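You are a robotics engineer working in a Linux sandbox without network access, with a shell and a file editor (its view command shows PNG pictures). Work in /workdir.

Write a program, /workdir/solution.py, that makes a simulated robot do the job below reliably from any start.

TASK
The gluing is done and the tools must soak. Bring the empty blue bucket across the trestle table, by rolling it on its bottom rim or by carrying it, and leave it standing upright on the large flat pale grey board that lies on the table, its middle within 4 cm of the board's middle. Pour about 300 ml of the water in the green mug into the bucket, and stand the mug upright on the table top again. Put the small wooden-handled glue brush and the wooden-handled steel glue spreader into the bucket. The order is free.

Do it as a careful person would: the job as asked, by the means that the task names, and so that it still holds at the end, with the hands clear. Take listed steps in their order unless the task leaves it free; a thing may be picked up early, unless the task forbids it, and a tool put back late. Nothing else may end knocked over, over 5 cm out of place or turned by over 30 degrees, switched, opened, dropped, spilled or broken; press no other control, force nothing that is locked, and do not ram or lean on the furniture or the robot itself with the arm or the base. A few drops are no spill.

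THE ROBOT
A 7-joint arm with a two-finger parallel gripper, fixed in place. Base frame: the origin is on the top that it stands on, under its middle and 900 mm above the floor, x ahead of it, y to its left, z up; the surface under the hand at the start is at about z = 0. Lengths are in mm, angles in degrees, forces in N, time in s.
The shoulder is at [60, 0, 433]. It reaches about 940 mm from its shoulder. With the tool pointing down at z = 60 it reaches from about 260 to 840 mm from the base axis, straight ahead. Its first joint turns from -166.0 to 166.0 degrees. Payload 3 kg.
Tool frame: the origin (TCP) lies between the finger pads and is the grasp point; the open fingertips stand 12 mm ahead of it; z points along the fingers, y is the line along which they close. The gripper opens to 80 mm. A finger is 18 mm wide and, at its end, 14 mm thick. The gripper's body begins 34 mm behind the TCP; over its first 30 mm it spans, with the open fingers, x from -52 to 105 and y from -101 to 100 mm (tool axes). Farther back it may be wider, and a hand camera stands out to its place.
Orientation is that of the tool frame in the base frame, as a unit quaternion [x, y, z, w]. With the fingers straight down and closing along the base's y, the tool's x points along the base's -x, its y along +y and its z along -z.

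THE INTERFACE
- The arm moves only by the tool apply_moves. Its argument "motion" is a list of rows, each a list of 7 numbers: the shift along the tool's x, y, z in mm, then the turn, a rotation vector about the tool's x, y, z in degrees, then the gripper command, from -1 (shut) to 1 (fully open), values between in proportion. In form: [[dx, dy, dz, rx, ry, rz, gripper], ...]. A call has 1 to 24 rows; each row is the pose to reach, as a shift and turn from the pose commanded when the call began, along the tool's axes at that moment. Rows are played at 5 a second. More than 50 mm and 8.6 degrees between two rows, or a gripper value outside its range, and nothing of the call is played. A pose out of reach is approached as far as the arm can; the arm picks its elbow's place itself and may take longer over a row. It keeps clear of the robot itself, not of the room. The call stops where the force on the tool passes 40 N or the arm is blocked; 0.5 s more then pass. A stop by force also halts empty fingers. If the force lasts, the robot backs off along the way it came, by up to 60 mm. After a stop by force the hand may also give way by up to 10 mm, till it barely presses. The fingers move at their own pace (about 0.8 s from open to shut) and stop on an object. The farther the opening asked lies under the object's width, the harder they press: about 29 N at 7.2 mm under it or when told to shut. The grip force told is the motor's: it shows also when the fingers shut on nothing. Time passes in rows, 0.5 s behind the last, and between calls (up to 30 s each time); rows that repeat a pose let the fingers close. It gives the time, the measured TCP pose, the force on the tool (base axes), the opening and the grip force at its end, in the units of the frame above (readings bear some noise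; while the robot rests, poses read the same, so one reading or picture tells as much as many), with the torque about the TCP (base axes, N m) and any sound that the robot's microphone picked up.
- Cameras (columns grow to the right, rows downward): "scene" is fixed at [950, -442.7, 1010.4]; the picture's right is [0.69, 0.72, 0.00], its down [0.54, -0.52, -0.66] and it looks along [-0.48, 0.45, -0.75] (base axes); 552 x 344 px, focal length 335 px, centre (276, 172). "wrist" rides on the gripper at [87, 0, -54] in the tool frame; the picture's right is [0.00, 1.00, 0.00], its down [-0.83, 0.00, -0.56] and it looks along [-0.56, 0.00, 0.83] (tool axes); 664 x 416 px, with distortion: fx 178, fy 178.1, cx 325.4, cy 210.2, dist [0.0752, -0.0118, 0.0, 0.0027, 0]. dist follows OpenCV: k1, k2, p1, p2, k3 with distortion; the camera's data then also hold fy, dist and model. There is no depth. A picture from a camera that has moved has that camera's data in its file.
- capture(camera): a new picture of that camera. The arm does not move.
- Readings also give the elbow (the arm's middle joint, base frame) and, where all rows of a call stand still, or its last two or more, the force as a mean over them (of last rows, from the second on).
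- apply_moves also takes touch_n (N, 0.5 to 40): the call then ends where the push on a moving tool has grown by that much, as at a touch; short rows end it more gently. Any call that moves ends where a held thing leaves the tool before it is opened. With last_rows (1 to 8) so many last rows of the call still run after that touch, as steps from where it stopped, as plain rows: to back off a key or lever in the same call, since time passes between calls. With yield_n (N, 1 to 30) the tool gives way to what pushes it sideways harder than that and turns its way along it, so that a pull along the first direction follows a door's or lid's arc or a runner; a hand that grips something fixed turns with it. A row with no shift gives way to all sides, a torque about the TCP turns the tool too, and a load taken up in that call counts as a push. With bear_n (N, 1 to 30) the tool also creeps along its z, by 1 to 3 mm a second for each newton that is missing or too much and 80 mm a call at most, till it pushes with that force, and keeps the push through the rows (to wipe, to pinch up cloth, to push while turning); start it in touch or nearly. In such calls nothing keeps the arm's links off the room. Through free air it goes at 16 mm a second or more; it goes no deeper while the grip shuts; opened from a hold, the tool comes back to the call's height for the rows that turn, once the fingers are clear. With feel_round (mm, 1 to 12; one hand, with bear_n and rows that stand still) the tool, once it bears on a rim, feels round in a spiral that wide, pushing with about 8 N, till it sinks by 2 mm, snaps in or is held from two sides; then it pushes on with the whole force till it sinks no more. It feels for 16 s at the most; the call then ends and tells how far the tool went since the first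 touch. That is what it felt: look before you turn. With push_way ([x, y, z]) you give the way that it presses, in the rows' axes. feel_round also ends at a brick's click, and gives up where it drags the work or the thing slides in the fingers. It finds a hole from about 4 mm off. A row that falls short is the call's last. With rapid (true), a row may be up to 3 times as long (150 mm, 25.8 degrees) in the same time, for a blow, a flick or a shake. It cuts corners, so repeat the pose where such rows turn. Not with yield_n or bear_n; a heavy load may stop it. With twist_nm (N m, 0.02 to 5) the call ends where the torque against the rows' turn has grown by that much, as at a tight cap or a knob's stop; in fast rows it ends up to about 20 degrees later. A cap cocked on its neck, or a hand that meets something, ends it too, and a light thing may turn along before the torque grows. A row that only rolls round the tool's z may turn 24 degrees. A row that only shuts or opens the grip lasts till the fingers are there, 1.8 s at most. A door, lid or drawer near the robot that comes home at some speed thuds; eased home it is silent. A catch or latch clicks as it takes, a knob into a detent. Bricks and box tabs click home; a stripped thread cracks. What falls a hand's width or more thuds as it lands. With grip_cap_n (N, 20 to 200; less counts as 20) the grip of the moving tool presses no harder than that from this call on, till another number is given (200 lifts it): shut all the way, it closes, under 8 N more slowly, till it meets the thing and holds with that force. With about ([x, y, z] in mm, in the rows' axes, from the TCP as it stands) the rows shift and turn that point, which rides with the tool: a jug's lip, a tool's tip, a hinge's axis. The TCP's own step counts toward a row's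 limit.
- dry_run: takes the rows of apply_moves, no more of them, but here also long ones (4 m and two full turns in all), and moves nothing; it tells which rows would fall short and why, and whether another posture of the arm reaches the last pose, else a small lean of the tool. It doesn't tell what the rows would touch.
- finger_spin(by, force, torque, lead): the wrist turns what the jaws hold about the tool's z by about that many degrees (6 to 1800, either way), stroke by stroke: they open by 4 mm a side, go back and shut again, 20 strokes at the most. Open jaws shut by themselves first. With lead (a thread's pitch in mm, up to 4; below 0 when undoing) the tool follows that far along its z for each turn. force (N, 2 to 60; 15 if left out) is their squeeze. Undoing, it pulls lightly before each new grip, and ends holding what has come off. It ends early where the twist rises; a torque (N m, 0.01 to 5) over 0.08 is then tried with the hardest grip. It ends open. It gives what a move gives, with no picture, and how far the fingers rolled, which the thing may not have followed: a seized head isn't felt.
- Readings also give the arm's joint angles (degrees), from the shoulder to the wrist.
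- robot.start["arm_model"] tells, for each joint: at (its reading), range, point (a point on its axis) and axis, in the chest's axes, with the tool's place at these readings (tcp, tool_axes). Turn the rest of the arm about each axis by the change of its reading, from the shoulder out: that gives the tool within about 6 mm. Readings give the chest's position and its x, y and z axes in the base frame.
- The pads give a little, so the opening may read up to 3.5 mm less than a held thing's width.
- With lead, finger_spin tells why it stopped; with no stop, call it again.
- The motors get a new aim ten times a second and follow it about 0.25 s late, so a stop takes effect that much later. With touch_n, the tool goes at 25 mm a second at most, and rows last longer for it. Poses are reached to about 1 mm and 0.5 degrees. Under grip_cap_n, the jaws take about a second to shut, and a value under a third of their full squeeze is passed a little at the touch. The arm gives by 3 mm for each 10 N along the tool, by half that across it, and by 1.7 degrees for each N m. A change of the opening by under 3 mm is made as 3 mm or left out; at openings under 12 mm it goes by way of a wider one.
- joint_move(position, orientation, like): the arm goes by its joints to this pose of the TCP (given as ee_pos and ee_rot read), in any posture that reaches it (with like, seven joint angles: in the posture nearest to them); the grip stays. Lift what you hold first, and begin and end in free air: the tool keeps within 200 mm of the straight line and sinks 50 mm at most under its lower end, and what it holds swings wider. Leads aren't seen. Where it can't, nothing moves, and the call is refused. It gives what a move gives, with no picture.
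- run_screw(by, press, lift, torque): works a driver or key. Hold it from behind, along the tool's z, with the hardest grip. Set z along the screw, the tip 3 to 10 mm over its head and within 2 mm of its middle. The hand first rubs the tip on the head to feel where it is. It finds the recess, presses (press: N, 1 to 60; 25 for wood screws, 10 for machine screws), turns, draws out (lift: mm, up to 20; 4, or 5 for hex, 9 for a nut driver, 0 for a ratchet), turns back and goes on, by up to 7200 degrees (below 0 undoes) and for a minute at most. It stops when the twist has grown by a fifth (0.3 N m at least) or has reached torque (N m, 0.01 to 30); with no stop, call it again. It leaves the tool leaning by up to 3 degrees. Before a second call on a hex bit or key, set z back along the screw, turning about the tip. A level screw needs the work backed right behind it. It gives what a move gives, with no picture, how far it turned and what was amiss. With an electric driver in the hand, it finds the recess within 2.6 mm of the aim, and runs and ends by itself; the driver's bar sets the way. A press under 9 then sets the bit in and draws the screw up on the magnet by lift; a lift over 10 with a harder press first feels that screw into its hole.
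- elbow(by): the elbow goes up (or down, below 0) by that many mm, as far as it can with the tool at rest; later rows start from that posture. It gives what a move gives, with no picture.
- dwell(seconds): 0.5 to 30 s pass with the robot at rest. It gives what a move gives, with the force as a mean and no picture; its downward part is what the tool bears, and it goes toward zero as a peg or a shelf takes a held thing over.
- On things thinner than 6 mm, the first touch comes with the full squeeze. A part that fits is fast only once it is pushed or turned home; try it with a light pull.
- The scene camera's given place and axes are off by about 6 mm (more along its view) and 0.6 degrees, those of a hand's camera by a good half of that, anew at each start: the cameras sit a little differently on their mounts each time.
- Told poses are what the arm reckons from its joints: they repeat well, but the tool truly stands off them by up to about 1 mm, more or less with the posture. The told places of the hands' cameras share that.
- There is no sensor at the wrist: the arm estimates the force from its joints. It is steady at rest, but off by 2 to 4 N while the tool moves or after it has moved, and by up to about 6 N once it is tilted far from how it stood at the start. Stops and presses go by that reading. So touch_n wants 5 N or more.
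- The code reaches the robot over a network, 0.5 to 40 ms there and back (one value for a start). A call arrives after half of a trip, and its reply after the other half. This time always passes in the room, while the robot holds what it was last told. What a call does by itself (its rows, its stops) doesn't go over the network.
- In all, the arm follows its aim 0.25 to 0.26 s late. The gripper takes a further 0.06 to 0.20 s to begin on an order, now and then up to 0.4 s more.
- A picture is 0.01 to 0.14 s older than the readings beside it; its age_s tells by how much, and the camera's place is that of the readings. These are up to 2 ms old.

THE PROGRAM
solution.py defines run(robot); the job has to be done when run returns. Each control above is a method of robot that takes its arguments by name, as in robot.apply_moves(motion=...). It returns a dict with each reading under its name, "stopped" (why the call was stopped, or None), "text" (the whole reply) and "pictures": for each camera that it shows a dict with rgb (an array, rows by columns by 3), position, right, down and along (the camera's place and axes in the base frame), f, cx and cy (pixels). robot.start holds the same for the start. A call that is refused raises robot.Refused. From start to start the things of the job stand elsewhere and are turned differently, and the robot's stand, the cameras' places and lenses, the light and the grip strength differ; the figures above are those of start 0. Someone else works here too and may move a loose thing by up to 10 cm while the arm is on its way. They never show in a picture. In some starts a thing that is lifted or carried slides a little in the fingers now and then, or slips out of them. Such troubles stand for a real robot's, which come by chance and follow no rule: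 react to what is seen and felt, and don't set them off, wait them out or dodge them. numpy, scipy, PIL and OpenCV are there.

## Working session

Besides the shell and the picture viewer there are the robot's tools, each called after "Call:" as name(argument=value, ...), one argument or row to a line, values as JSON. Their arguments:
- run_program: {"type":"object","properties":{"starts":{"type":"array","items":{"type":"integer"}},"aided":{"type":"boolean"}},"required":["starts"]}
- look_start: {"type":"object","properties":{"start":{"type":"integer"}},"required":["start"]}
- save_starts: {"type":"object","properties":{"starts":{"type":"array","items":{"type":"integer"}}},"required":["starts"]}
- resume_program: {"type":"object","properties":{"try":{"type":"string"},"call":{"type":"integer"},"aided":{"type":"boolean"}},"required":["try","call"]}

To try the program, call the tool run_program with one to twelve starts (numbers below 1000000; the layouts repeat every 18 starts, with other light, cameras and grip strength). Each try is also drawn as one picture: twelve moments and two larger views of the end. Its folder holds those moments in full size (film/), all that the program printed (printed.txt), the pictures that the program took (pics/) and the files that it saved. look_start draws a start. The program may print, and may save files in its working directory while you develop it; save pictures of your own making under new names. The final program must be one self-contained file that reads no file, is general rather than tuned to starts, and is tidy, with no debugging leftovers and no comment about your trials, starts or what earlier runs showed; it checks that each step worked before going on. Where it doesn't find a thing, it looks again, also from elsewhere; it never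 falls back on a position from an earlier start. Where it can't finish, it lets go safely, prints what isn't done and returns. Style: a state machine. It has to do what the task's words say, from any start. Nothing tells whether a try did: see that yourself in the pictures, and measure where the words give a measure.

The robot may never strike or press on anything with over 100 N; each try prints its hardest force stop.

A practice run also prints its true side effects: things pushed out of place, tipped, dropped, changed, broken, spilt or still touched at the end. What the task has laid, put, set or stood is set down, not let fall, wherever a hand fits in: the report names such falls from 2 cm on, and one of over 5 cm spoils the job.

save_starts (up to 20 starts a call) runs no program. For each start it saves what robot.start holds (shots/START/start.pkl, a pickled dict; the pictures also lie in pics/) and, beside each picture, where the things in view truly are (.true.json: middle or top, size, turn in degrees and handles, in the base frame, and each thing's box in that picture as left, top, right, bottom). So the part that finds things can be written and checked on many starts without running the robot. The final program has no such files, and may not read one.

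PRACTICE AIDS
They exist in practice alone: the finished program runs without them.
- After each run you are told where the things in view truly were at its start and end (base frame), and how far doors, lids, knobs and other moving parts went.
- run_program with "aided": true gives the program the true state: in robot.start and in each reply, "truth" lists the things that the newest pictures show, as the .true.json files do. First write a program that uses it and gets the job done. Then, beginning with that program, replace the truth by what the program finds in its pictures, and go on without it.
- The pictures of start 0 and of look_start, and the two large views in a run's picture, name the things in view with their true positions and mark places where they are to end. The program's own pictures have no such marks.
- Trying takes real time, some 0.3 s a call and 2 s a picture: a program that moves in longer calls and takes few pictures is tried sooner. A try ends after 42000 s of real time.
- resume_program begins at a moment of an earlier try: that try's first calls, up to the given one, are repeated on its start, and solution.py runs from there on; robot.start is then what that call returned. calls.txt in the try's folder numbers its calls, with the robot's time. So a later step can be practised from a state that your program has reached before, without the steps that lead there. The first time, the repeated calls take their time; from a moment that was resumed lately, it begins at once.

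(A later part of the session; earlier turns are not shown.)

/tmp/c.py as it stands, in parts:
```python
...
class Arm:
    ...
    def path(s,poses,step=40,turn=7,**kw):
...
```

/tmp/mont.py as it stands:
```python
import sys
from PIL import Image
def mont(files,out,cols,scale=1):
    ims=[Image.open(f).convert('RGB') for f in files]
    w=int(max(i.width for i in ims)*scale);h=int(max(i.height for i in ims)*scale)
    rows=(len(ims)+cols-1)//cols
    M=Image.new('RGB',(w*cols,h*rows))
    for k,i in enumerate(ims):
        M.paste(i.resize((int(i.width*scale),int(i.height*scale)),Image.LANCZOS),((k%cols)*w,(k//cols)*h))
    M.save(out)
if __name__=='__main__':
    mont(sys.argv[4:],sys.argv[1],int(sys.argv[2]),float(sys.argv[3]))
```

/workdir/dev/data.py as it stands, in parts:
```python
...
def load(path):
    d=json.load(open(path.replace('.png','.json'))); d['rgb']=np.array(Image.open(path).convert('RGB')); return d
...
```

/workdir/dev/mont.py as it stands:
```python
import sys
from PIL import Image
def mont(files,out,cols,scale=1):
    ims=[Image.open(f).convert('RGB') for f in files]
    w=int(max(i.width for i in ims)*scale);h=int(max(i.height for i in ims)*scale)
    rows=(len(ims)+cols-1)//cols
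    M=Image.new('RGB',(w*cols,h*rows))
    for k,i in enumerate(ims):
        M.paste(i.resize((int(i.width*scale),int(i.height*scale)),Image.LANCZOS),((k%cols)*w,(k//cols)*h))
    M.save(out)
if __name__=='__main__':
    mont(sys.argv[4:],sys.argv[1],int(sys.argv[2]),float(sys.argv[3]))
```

View /tmp/ends.png

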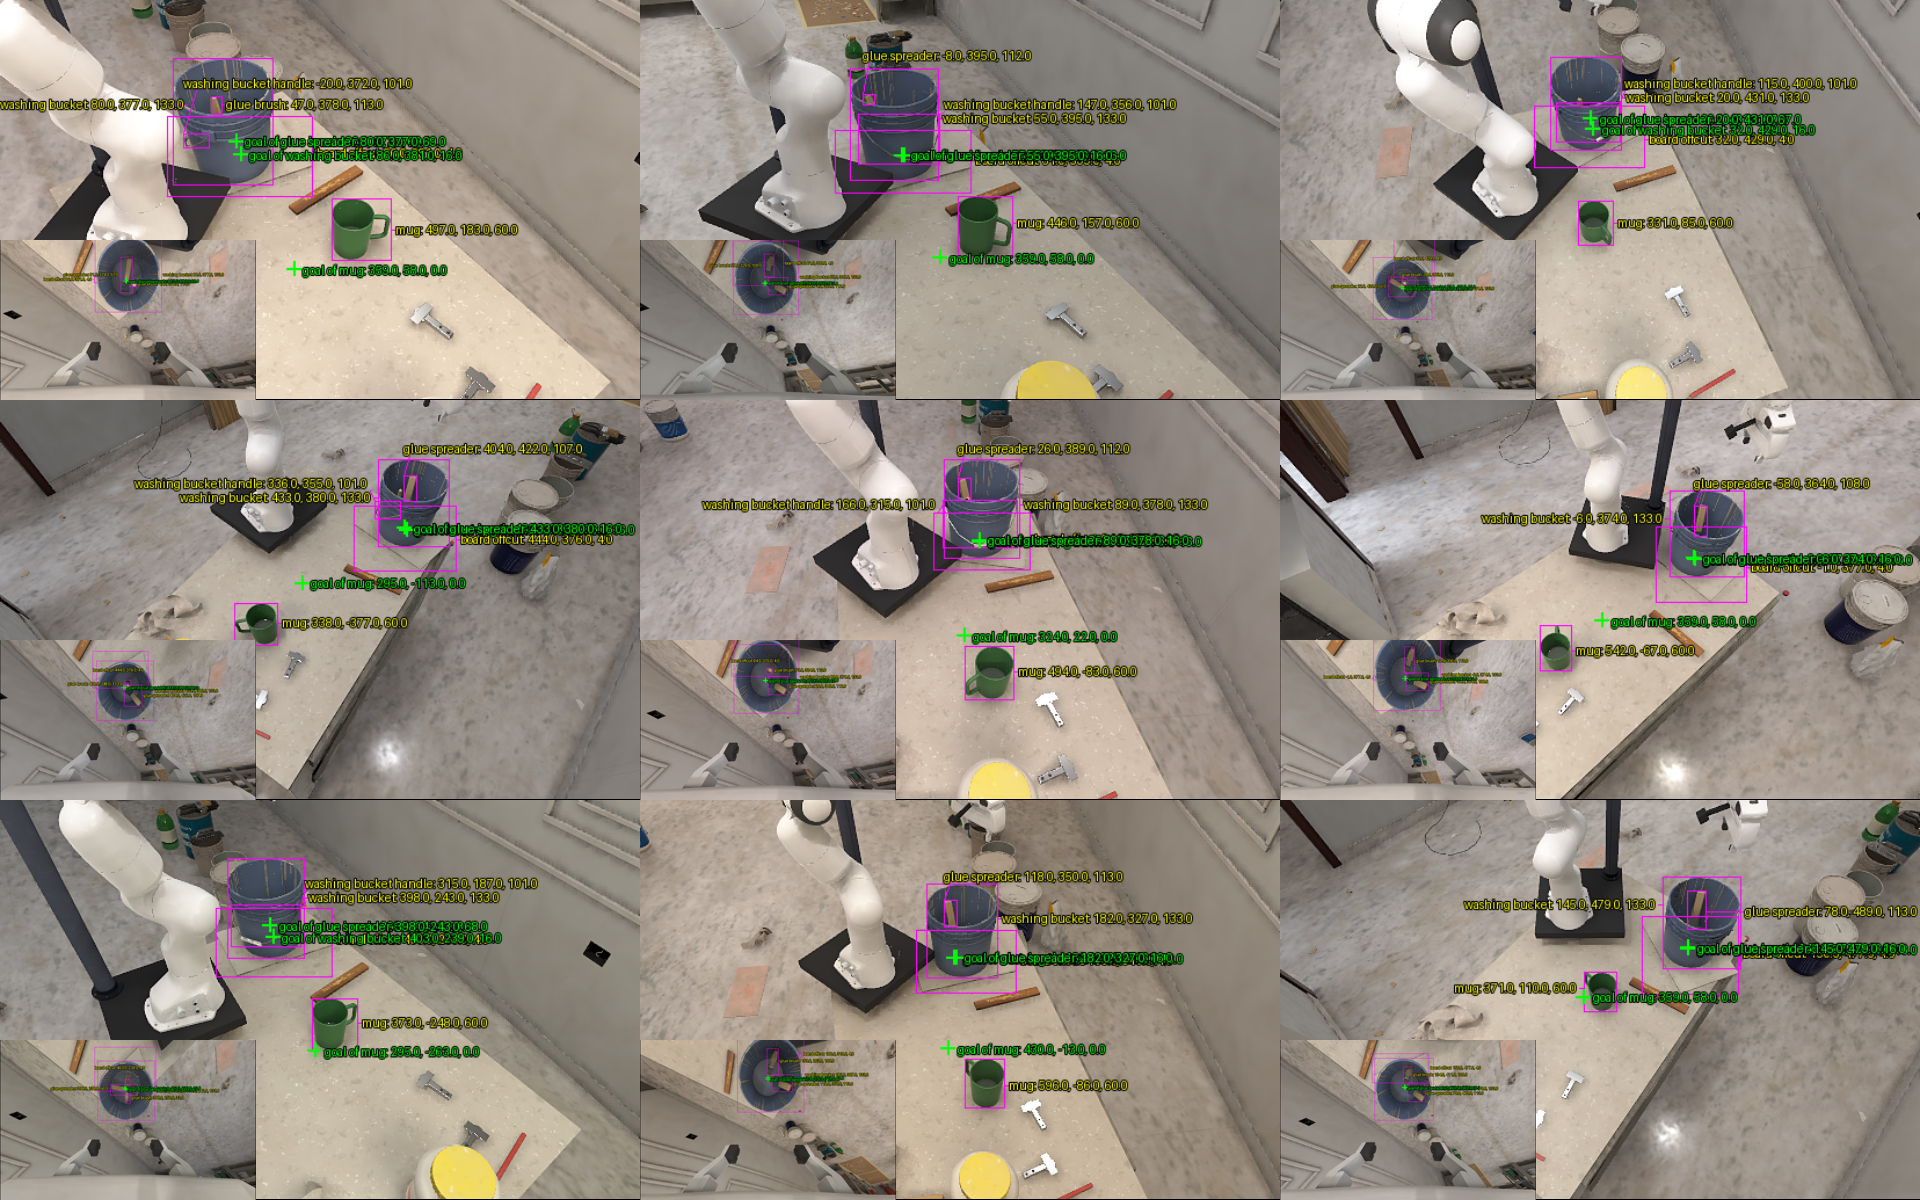

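```bash
cd /workdir && python3 - <<'E'
import glob, json, sys
sys.path.insert(0,'dev')
from mont import mont
calls=[l.split() for l in open('runs/032_start118/calls.txt')]
caps=[int(c[0]) for c in calls if c[3]=='capture']
fs=sorted(glob.glob('runs/032_start118/pics/*.png'))
fs=[f for f in fs if not f.split('/')[-1].startswith('000')]
print(len(caps),len(fs))
n=len(fs)
print([f.split('/')[-1][:3] for f in fs][:200:6])
E
```

```text
92 92
['003', '017', '049', '062', '085', '134', '164', '180', '201', '220', '248', '264', '282', '308', '323', '346']
```

```bash
cd /workdir && python3 - <<'E'
import glob, json, sys
sys.path.insert(0,'dev')
from mont import mont
calls=[l.split() for l in open('runs/032_start118/calls.txt')]
caps=[int(c[0]) for c in calls if c[3]=='capture']
fs=sorted(glob.glob('runs/032_start118/pics/*.png'))
fs=[f for f in fs if not f.split('/')[-1].startswith('000')]
m=dict(zip(caps,fs))
want=[146,150,169,171,175,187,195,199,224,228,248,252]
for w in want: print(w,m[w].split('/')[-1],json.load(open(m[w][:-3]+'json'))['position'])
mont([m[w] for w in want],'/tmp/m.png',3,0.9)
E
```

```text
146 176_wrist.png [372.8, -98.3, 151.3]
150 180_wrist.png [373.6, -98.4, 111.2]
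169 201_wrist.png [418.9, -105.2, 241.6]
171 203_wrist.png [418.3, -102.7, 150.9]
175 207_wrist.png [419.4, -100.5, 112.2]
187 220_scene.png [628.4, -606.2, 1042.6]
195 229_wrist.png [751.7, 180.8, 95.9]
199 233_wrist.png [750.6, 179.9, 56.2]
224 259_wrist.png [581.5, 8.9, 151.1]
228 264_wrist.png [582.0, 10.5, 111.6]
248 284_wrist.png [580.9, 9.8, 151.1]
252 288_wrist.png [582.3, 8.2, 111.4]
```

View /tmp/m.png

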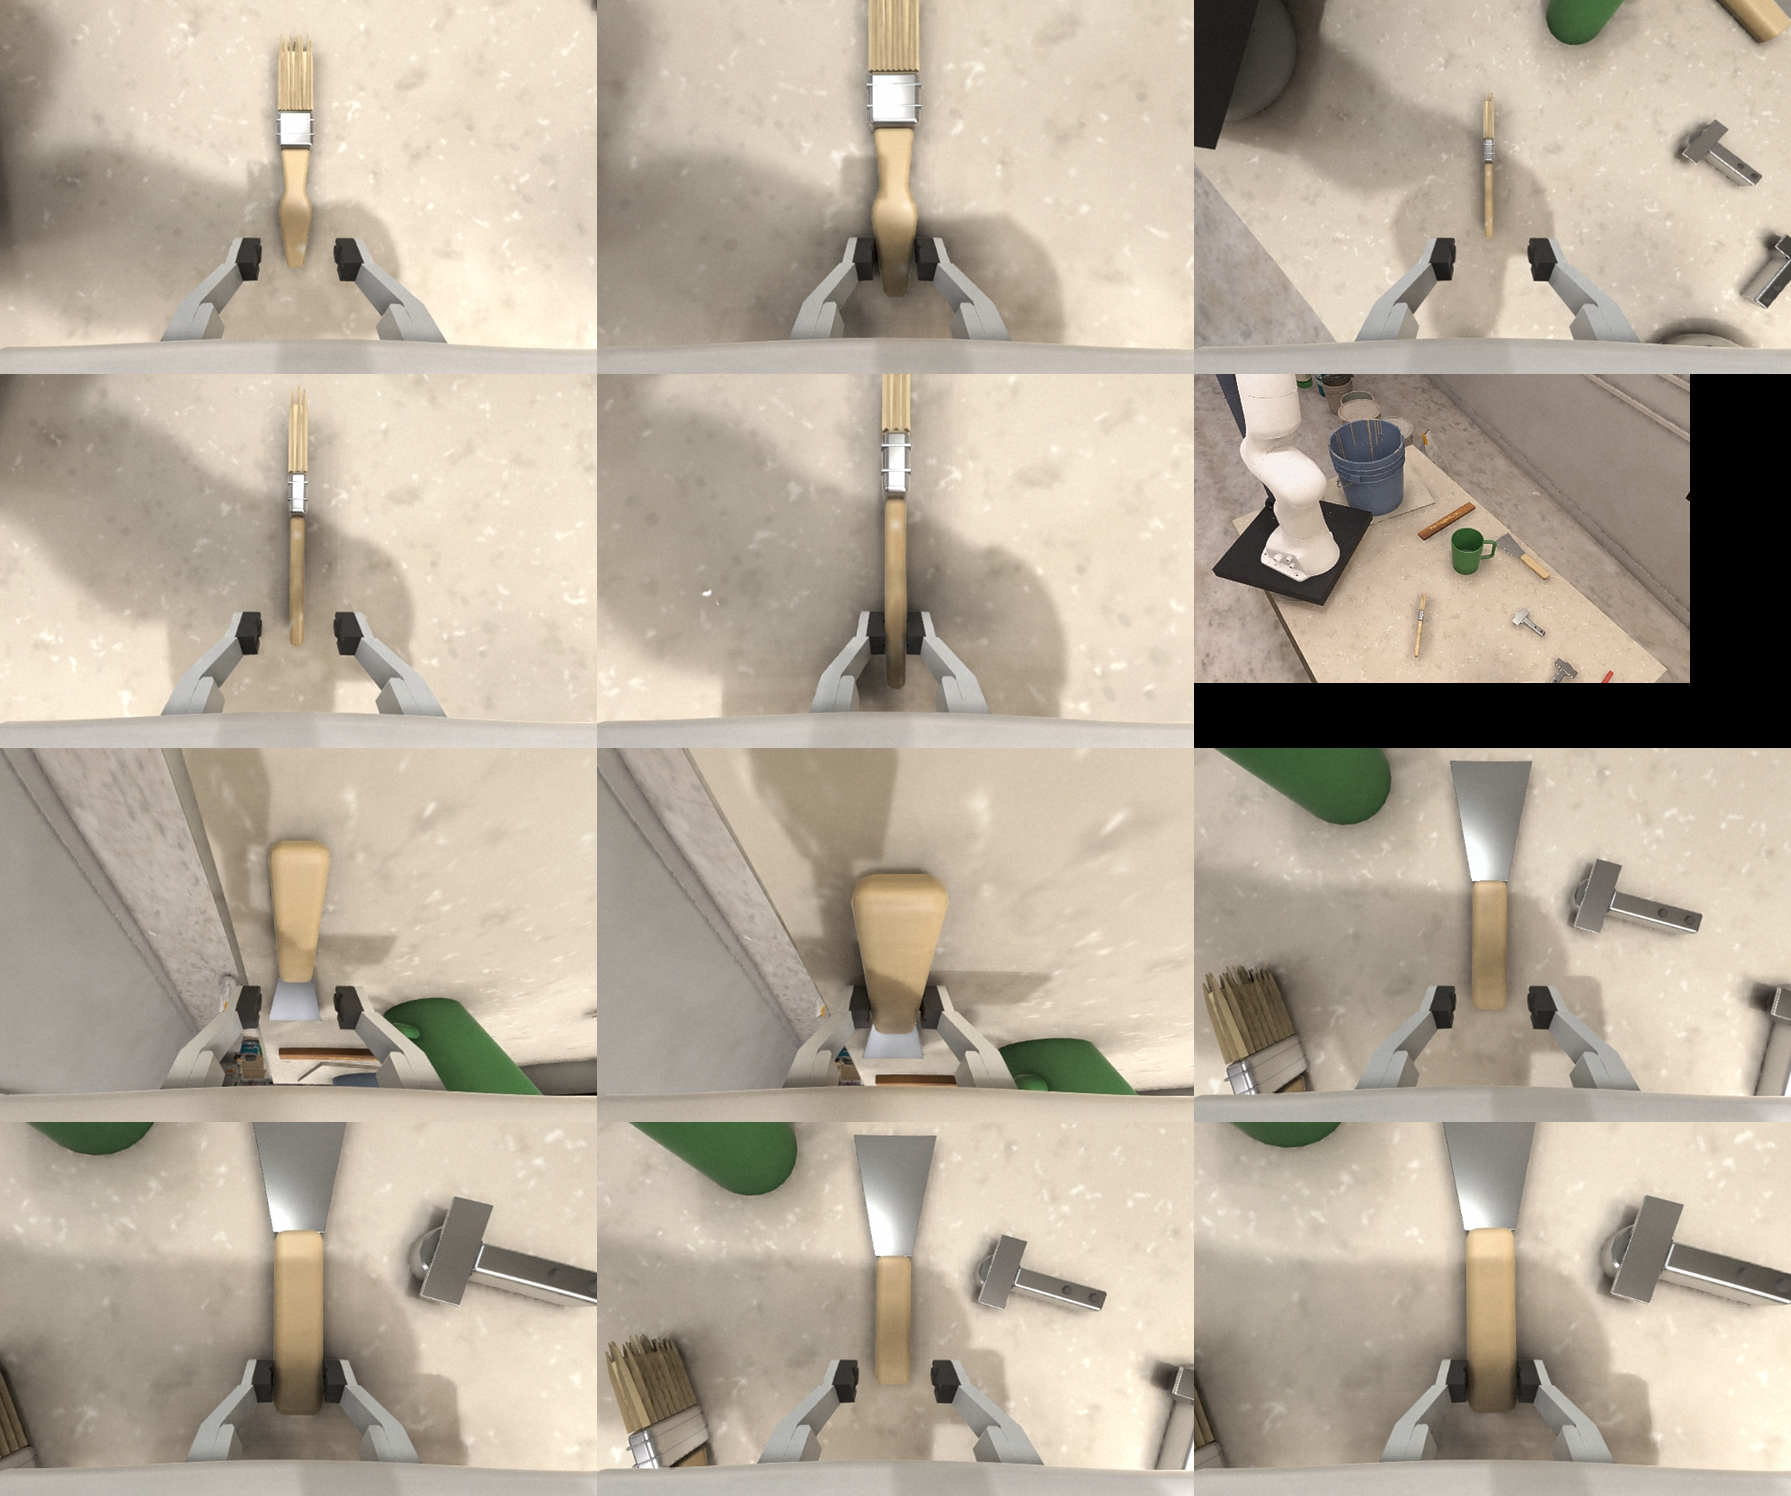

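```bash
cd /workdir && grep -H "left the tool\|isn't in the hand\|has slid" runs/*/printed.txt | cut -c1-140; echo; grep -c . runs/0{07,11,12,14,15,16,17,31,32}_*/calls.txt | wc -l; cat runs/017_start100/printed.txt; awk '$4=="dwell" {printf "%s:%s  ", $1,$2} END {print ""}' runs/017_start100/calls.txt; ls runs | sed 's/.*_start//' | awk '$1%18==10' | tr '\n' ' '; ls -d runs/*_start{10,28,46,64,82,100,118} 2>/dev/null | tr '\n' ' '
```

```text
runs/004_start14/printed.txt:stopped in row 5: the held thing left the tool; the commanded pose is now the measured one
runs/006_start6/printed.txt:stopped in row 8: the held thing left the tool; the commanded pose is now the measured one
runs/008_start0/printed.txt:Setback in pour: the mug has slid in the fingers
runs/008_start1/printed.txt:Setback in carry_bucket: the bucket has slid in the fingers
runs/008_start1/printed.txt:Setback in pour: the mug has slid in the fingers
runs/008_start1/printed.txt:Setback in pour: the mug has slid in the fingers
runs/008_start1/printed.txt:Setback in pour: the mug has slid in the fingers
runs/008_start1/printed.txt:Setback in pour: the mug has slid in the fingers
runs/008_start1/printed.txt:Setback in pour: the mug has slid in the fingers
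runs/008_start17/printed.txt:Setback in pour: the mug has slid in the fingers
runs/008_start17/printed.txt:Setback in pour: the mug has slid in the fingers
runs/008_start17/printed.txt:Setback in pour: the mug has slid in the fingers
runs/008_start17/printed.txt:Setback in pour: the mug has slid in the fingers
runs/008_start17/printed.txt:Setback in pour: the mug has slid in the fingers
runs/008_start17/printed.txt:Setback in pour: the mug has slid in the fingers
runs/008_start2/printed.txt:Setback in pour: the mug isn't in the hand
runs/008_start2/printed.txt:Setback in pour: the mug isn't in the hand
runs/008_start2/printed.txt:Setback in pour: the mug has slid in the fingers
runs/008_start2/printed.txt:Setback in pour: the mug has slid in the fingers
runs/008_start2/printed.txt:Setback in pour: the mug has slid in the fingers
runs/008_start2/printed.txt:Setback in pour: the mug has slid in the fingers
runs/008_start2/printed.txt:Setback in pour: the mug has slid in the fingers
runs/008_start2/printed.txt:Setback in pour: the mug has slid in the fingers
runs/008_start2/printed.txt:Setback in pour: the mug has slid in the fingers
runs/008_start2/printed.txt:Setback in pour: the mug has slid in the fingers
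runs/010_start16/printed.txt:Setback in grip_tool: stopped in row 7: the held thing left the tool; the commanded pose is now the measured on
runs/010_start16/printed.txt:Setback in soak_tool: the glue brush has slid in the fingers
runs/010_start2/printed.txt:Setback in soak_tool: the glue brush has slid in the fingers
runs/010_start2/printed.txt:Setback in soak_tool: the glue brush has slid in the fingers
runs/010_start2/printed.txt:Setback in soak_tool: the glue brush has slid in the fingers
runs/011_start1/printed.txt:Setback in ferry_tool: stopped in row 10: the held thing left the tool; the commanded pose is now the measured o
runs/011_start1/printed.txt:Setback in grip_tool: stopped in row 5: the held thing left the tool; the commanded pose is now the measured one
runs/011_start1/printed.txt:Setback in grip_tool: stopped in row 8: the held thing left the tool; the commanded pose is now the measured one
runs/011_start1/printed.txt:Setback in grip_tool: stopped in row 5: the held thing left the tool; the commanded pose is now the measured one
runs/011_start1/printed.txt:Setback in grip_tool: stopped in row 8: the held thing left the tool; the commanded pose is now the measured one
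runs/011_start11/printed.txt:Setback in carry_bucket: stopped in row 8: the held thing left the tool; the commanded pose is now the measured
runs/011_start11/printed.txt:Setback in pour: the mug has slid in the fingers
runs/011_start11/printed.txt:Setback in grip_tool: stopped in row 8: the held thing left the tool; the commanded pose is now the measured on
runs/011_start11/printed.txt:Setback in grip_tool: stopped in row 11: the held thing left the tool; the commanded pose is now the measured o
runs/011_start11/printed.txt:Setback in grip_tool: stopped in row 5: the held thing left the tool; the commanded pose is now the measured on
runs/011_start13/printed.txt:Setback in carry_bucket: the bucket has slid in the fingers
runs/011_start15/printed.txt:Setback in carry_bucket: stopped in row 4: the held thing left the tool; the commanded pose is now the measured
runs/011_start15/printed.txt:Setback in pour: the mug has slid in the fingers
runs/011_start15/printed.txt:Setback in grip_tool: stopped in row 9: the held thing left the tool; the commanded pose is now the measured on
runs/011_start4/printed.txt:Setback in grip_tool: stopped in row 6: the held thing left the tool; the commanded pose is now the measured one
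runs/011_start4/printed.txt:Setback in ferry_tool: stopped in row 4: the held thing left the tool; the commanded pose is now the measured on
runs/011_start4/printed.txt:Setback in soak_tool: stopped in row 6: the held thing left the tool; the commanded pose is now the measured one
runs/011_start6/printed.txt:Setback in pour: the mug has slid in the fingers
runs/011_start7/printed.txt:Setback in pour: the mug has slid in the fingers
runs/011_start7/printed.txt:Setback in pour: the mug has slid in the fingers
runs/011_start9/printed.txt:Setback in pour: the mug has slid in the fingers
runs/011_start9/printed.txt:Setback in grip_tool: stopped in row 6: the held thing left the tool; the commanded pose is now the measured one
runs/011_start9/printed.txt:Setback in soak_tool: stopped in row 4: the held thing left the tool; the commanded pose is now the measured one
runs/011_start9/printed.txt:Setback in soak_tool: stopped in row 10: the held thing left the tool; the commanded pose is now the measured on
runs/014_start15/printed.txt:Setback in ferry_tool: stopped in row 11: the held thing left the tool; the commanded pose is now the measured 
runs/014_start55/printed.txt:Setback in grip_tool: stopped in row 11: the held thing left the tool; the commanded pose is now the measured o
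runs/014_start64/printed.txt:Setback in grip_tool: stopped in row 5: the held thing left the tool; the commanded pose is now the measured on
runs/017_start100/printed.txt:Setback in ferry_tool: stopped in row 3: the held thing left the tool; the commanded pose is now the measured 
runs/017_start106/printed.txt:Setback in pour: the mug has slid in the fingers
runs/029_start105/printed.txt:    raise Setback(f"the {thing.name} isn't in the hand")
runs/029_start105/printed.txt:<run_path>.Setback: the mug isn't in the hand
runs/031_start111/printed.txt:Setback in pour: the mug has slid in the fingers
runs/032_start118/printed.txt:Setback in soak_tool: stopped in row 6: the held thing left the tool; the commanded pose is now the measured o
runs/032_start118/printed.txt:Setback in soak_tool: stopped in row 10: the held thing left the tool; the commanded pose is now the measured 
runs/032_start118/printed.txt:Setback in grip_tool: stopped in row 4: the held thing left the tool; the commanded pose is now the measured o
runs/032_start120/printed.txt:Setback in carry_bucket: stopped in row 6: the held thing left the tool; the commanded pose is now the measure
runs/032_start125/printed.txt:Setback in grip_tool: stopped in row 6: the held thing left the tool; the commanded pose is now the measured o

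57
Setback in grip_tool: the glue brush no longer lies where it was
Setback in ferry_tool: stopped in row 3: the held thing left the tool; the commanded pose is now the measured one
Done: the bucket is 7 mm from the board's middle and holds about 288 ml and both tools.
104:190.6  105:192.1  106:193.6  110:204.9  140:267.0  177:331.7  
10 46 64 100 100 118 runs/011_start10 runs/013_start46 runs/014_start64 runs/017_start100 runs/027_start100 runs/032_start118 
```

```bash
cd /workdir && sed -n '140,166p' runs/032_start121/calls.txt | awk '{printf "%s:%s:%s ", $1,int($2),substr($4,1,1)} END {print ""}'; python3 - <<'E'
import glob, sys
sys.path.insert(0,'dev')
from mont import mont
calls=[l.split() for l in open('runs/032_start121/calls.txt')]
caps=[int(c[0]) for c in calls if c[3]=='capture']
fs=[f for f in sorted(glob.glob('runs/032_start121/pics/*.png')) if not f.split('/')[-1].startswith('000')]
m=dict(zip(caps,fs))
before=[c for c in caps if c<157][-2:]
after=[c for c in caps if c>157]
want=before+after[5:7]
print(want)
mont([m[w] for w in want],'/tmp/m.png',2,0.9)
E
cmp solution.py dev/final_v2.py && python3 -m py_compile solution.py && echo ok; grep -nE "open\(|pickle|truth|imwrite|\.save|import " solution.py; grep -nE "#.*(start [0-9]|trial|tried|run [0-9]|earlier|debug|TODO)" -i solution.py; awk 'length>120' solution.py | wc -l; python3 -m pyflakes solution.py 2>&1 | head
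```

```text
140:292:c 141:294:j 142:294:c 143:297:j 144:297:c 145:298:c 146:301:j 147:301:c 148:307:j 149:309:a 150:312:a 151:312:c 152:314:a 153:314:c 154:315:a 155:317:a 156:318:a 157:319:d 158:320:a 159:323:a 160:324:a 161:327:j 162:327:c 163:330:j 164:330:c 165:333:j 166:333:c 
[151, 153, 173, 175]
ok
5:from collections import Counter, namedtuple
6:from itertools import product
8:import cv2
9:import numpy as np
10:from scipy import ndimage
11:from scipy.optimize import least_squares
12:from scipy.spatial import ConvexHull
13:from scipy.spatial.transform import Rotation
0
python3.13: No module named pyflakes
```

View /tmp/m.png

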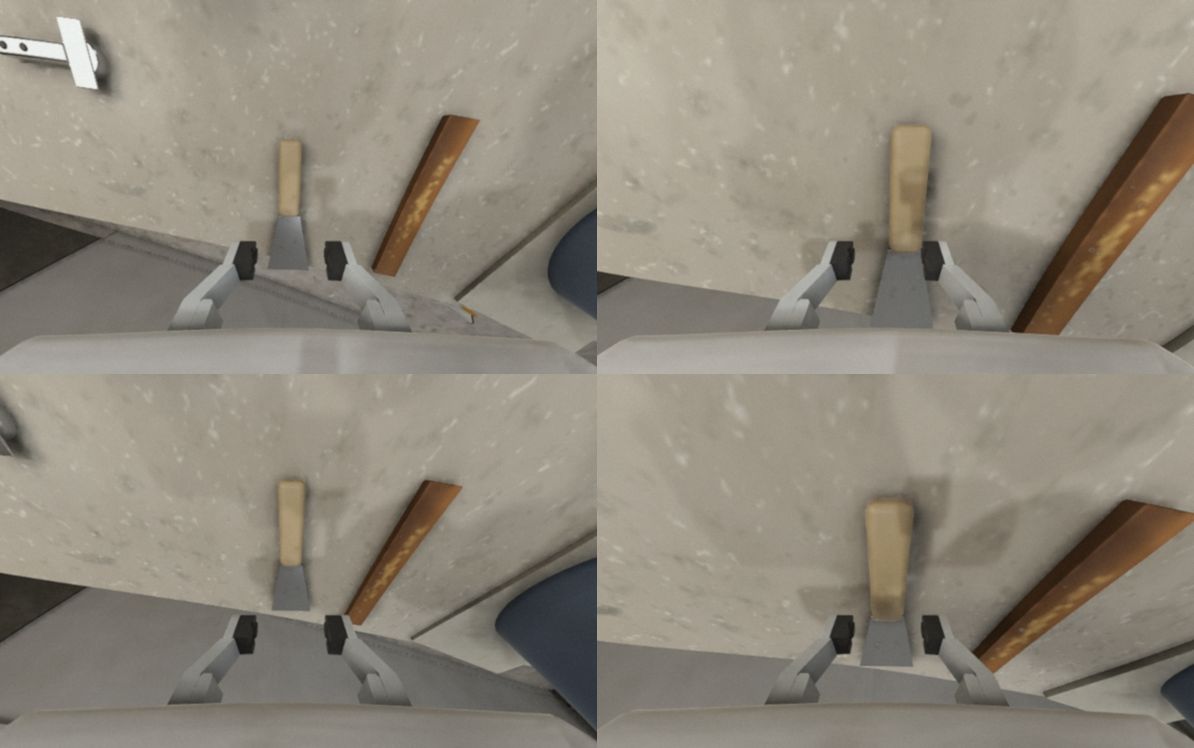

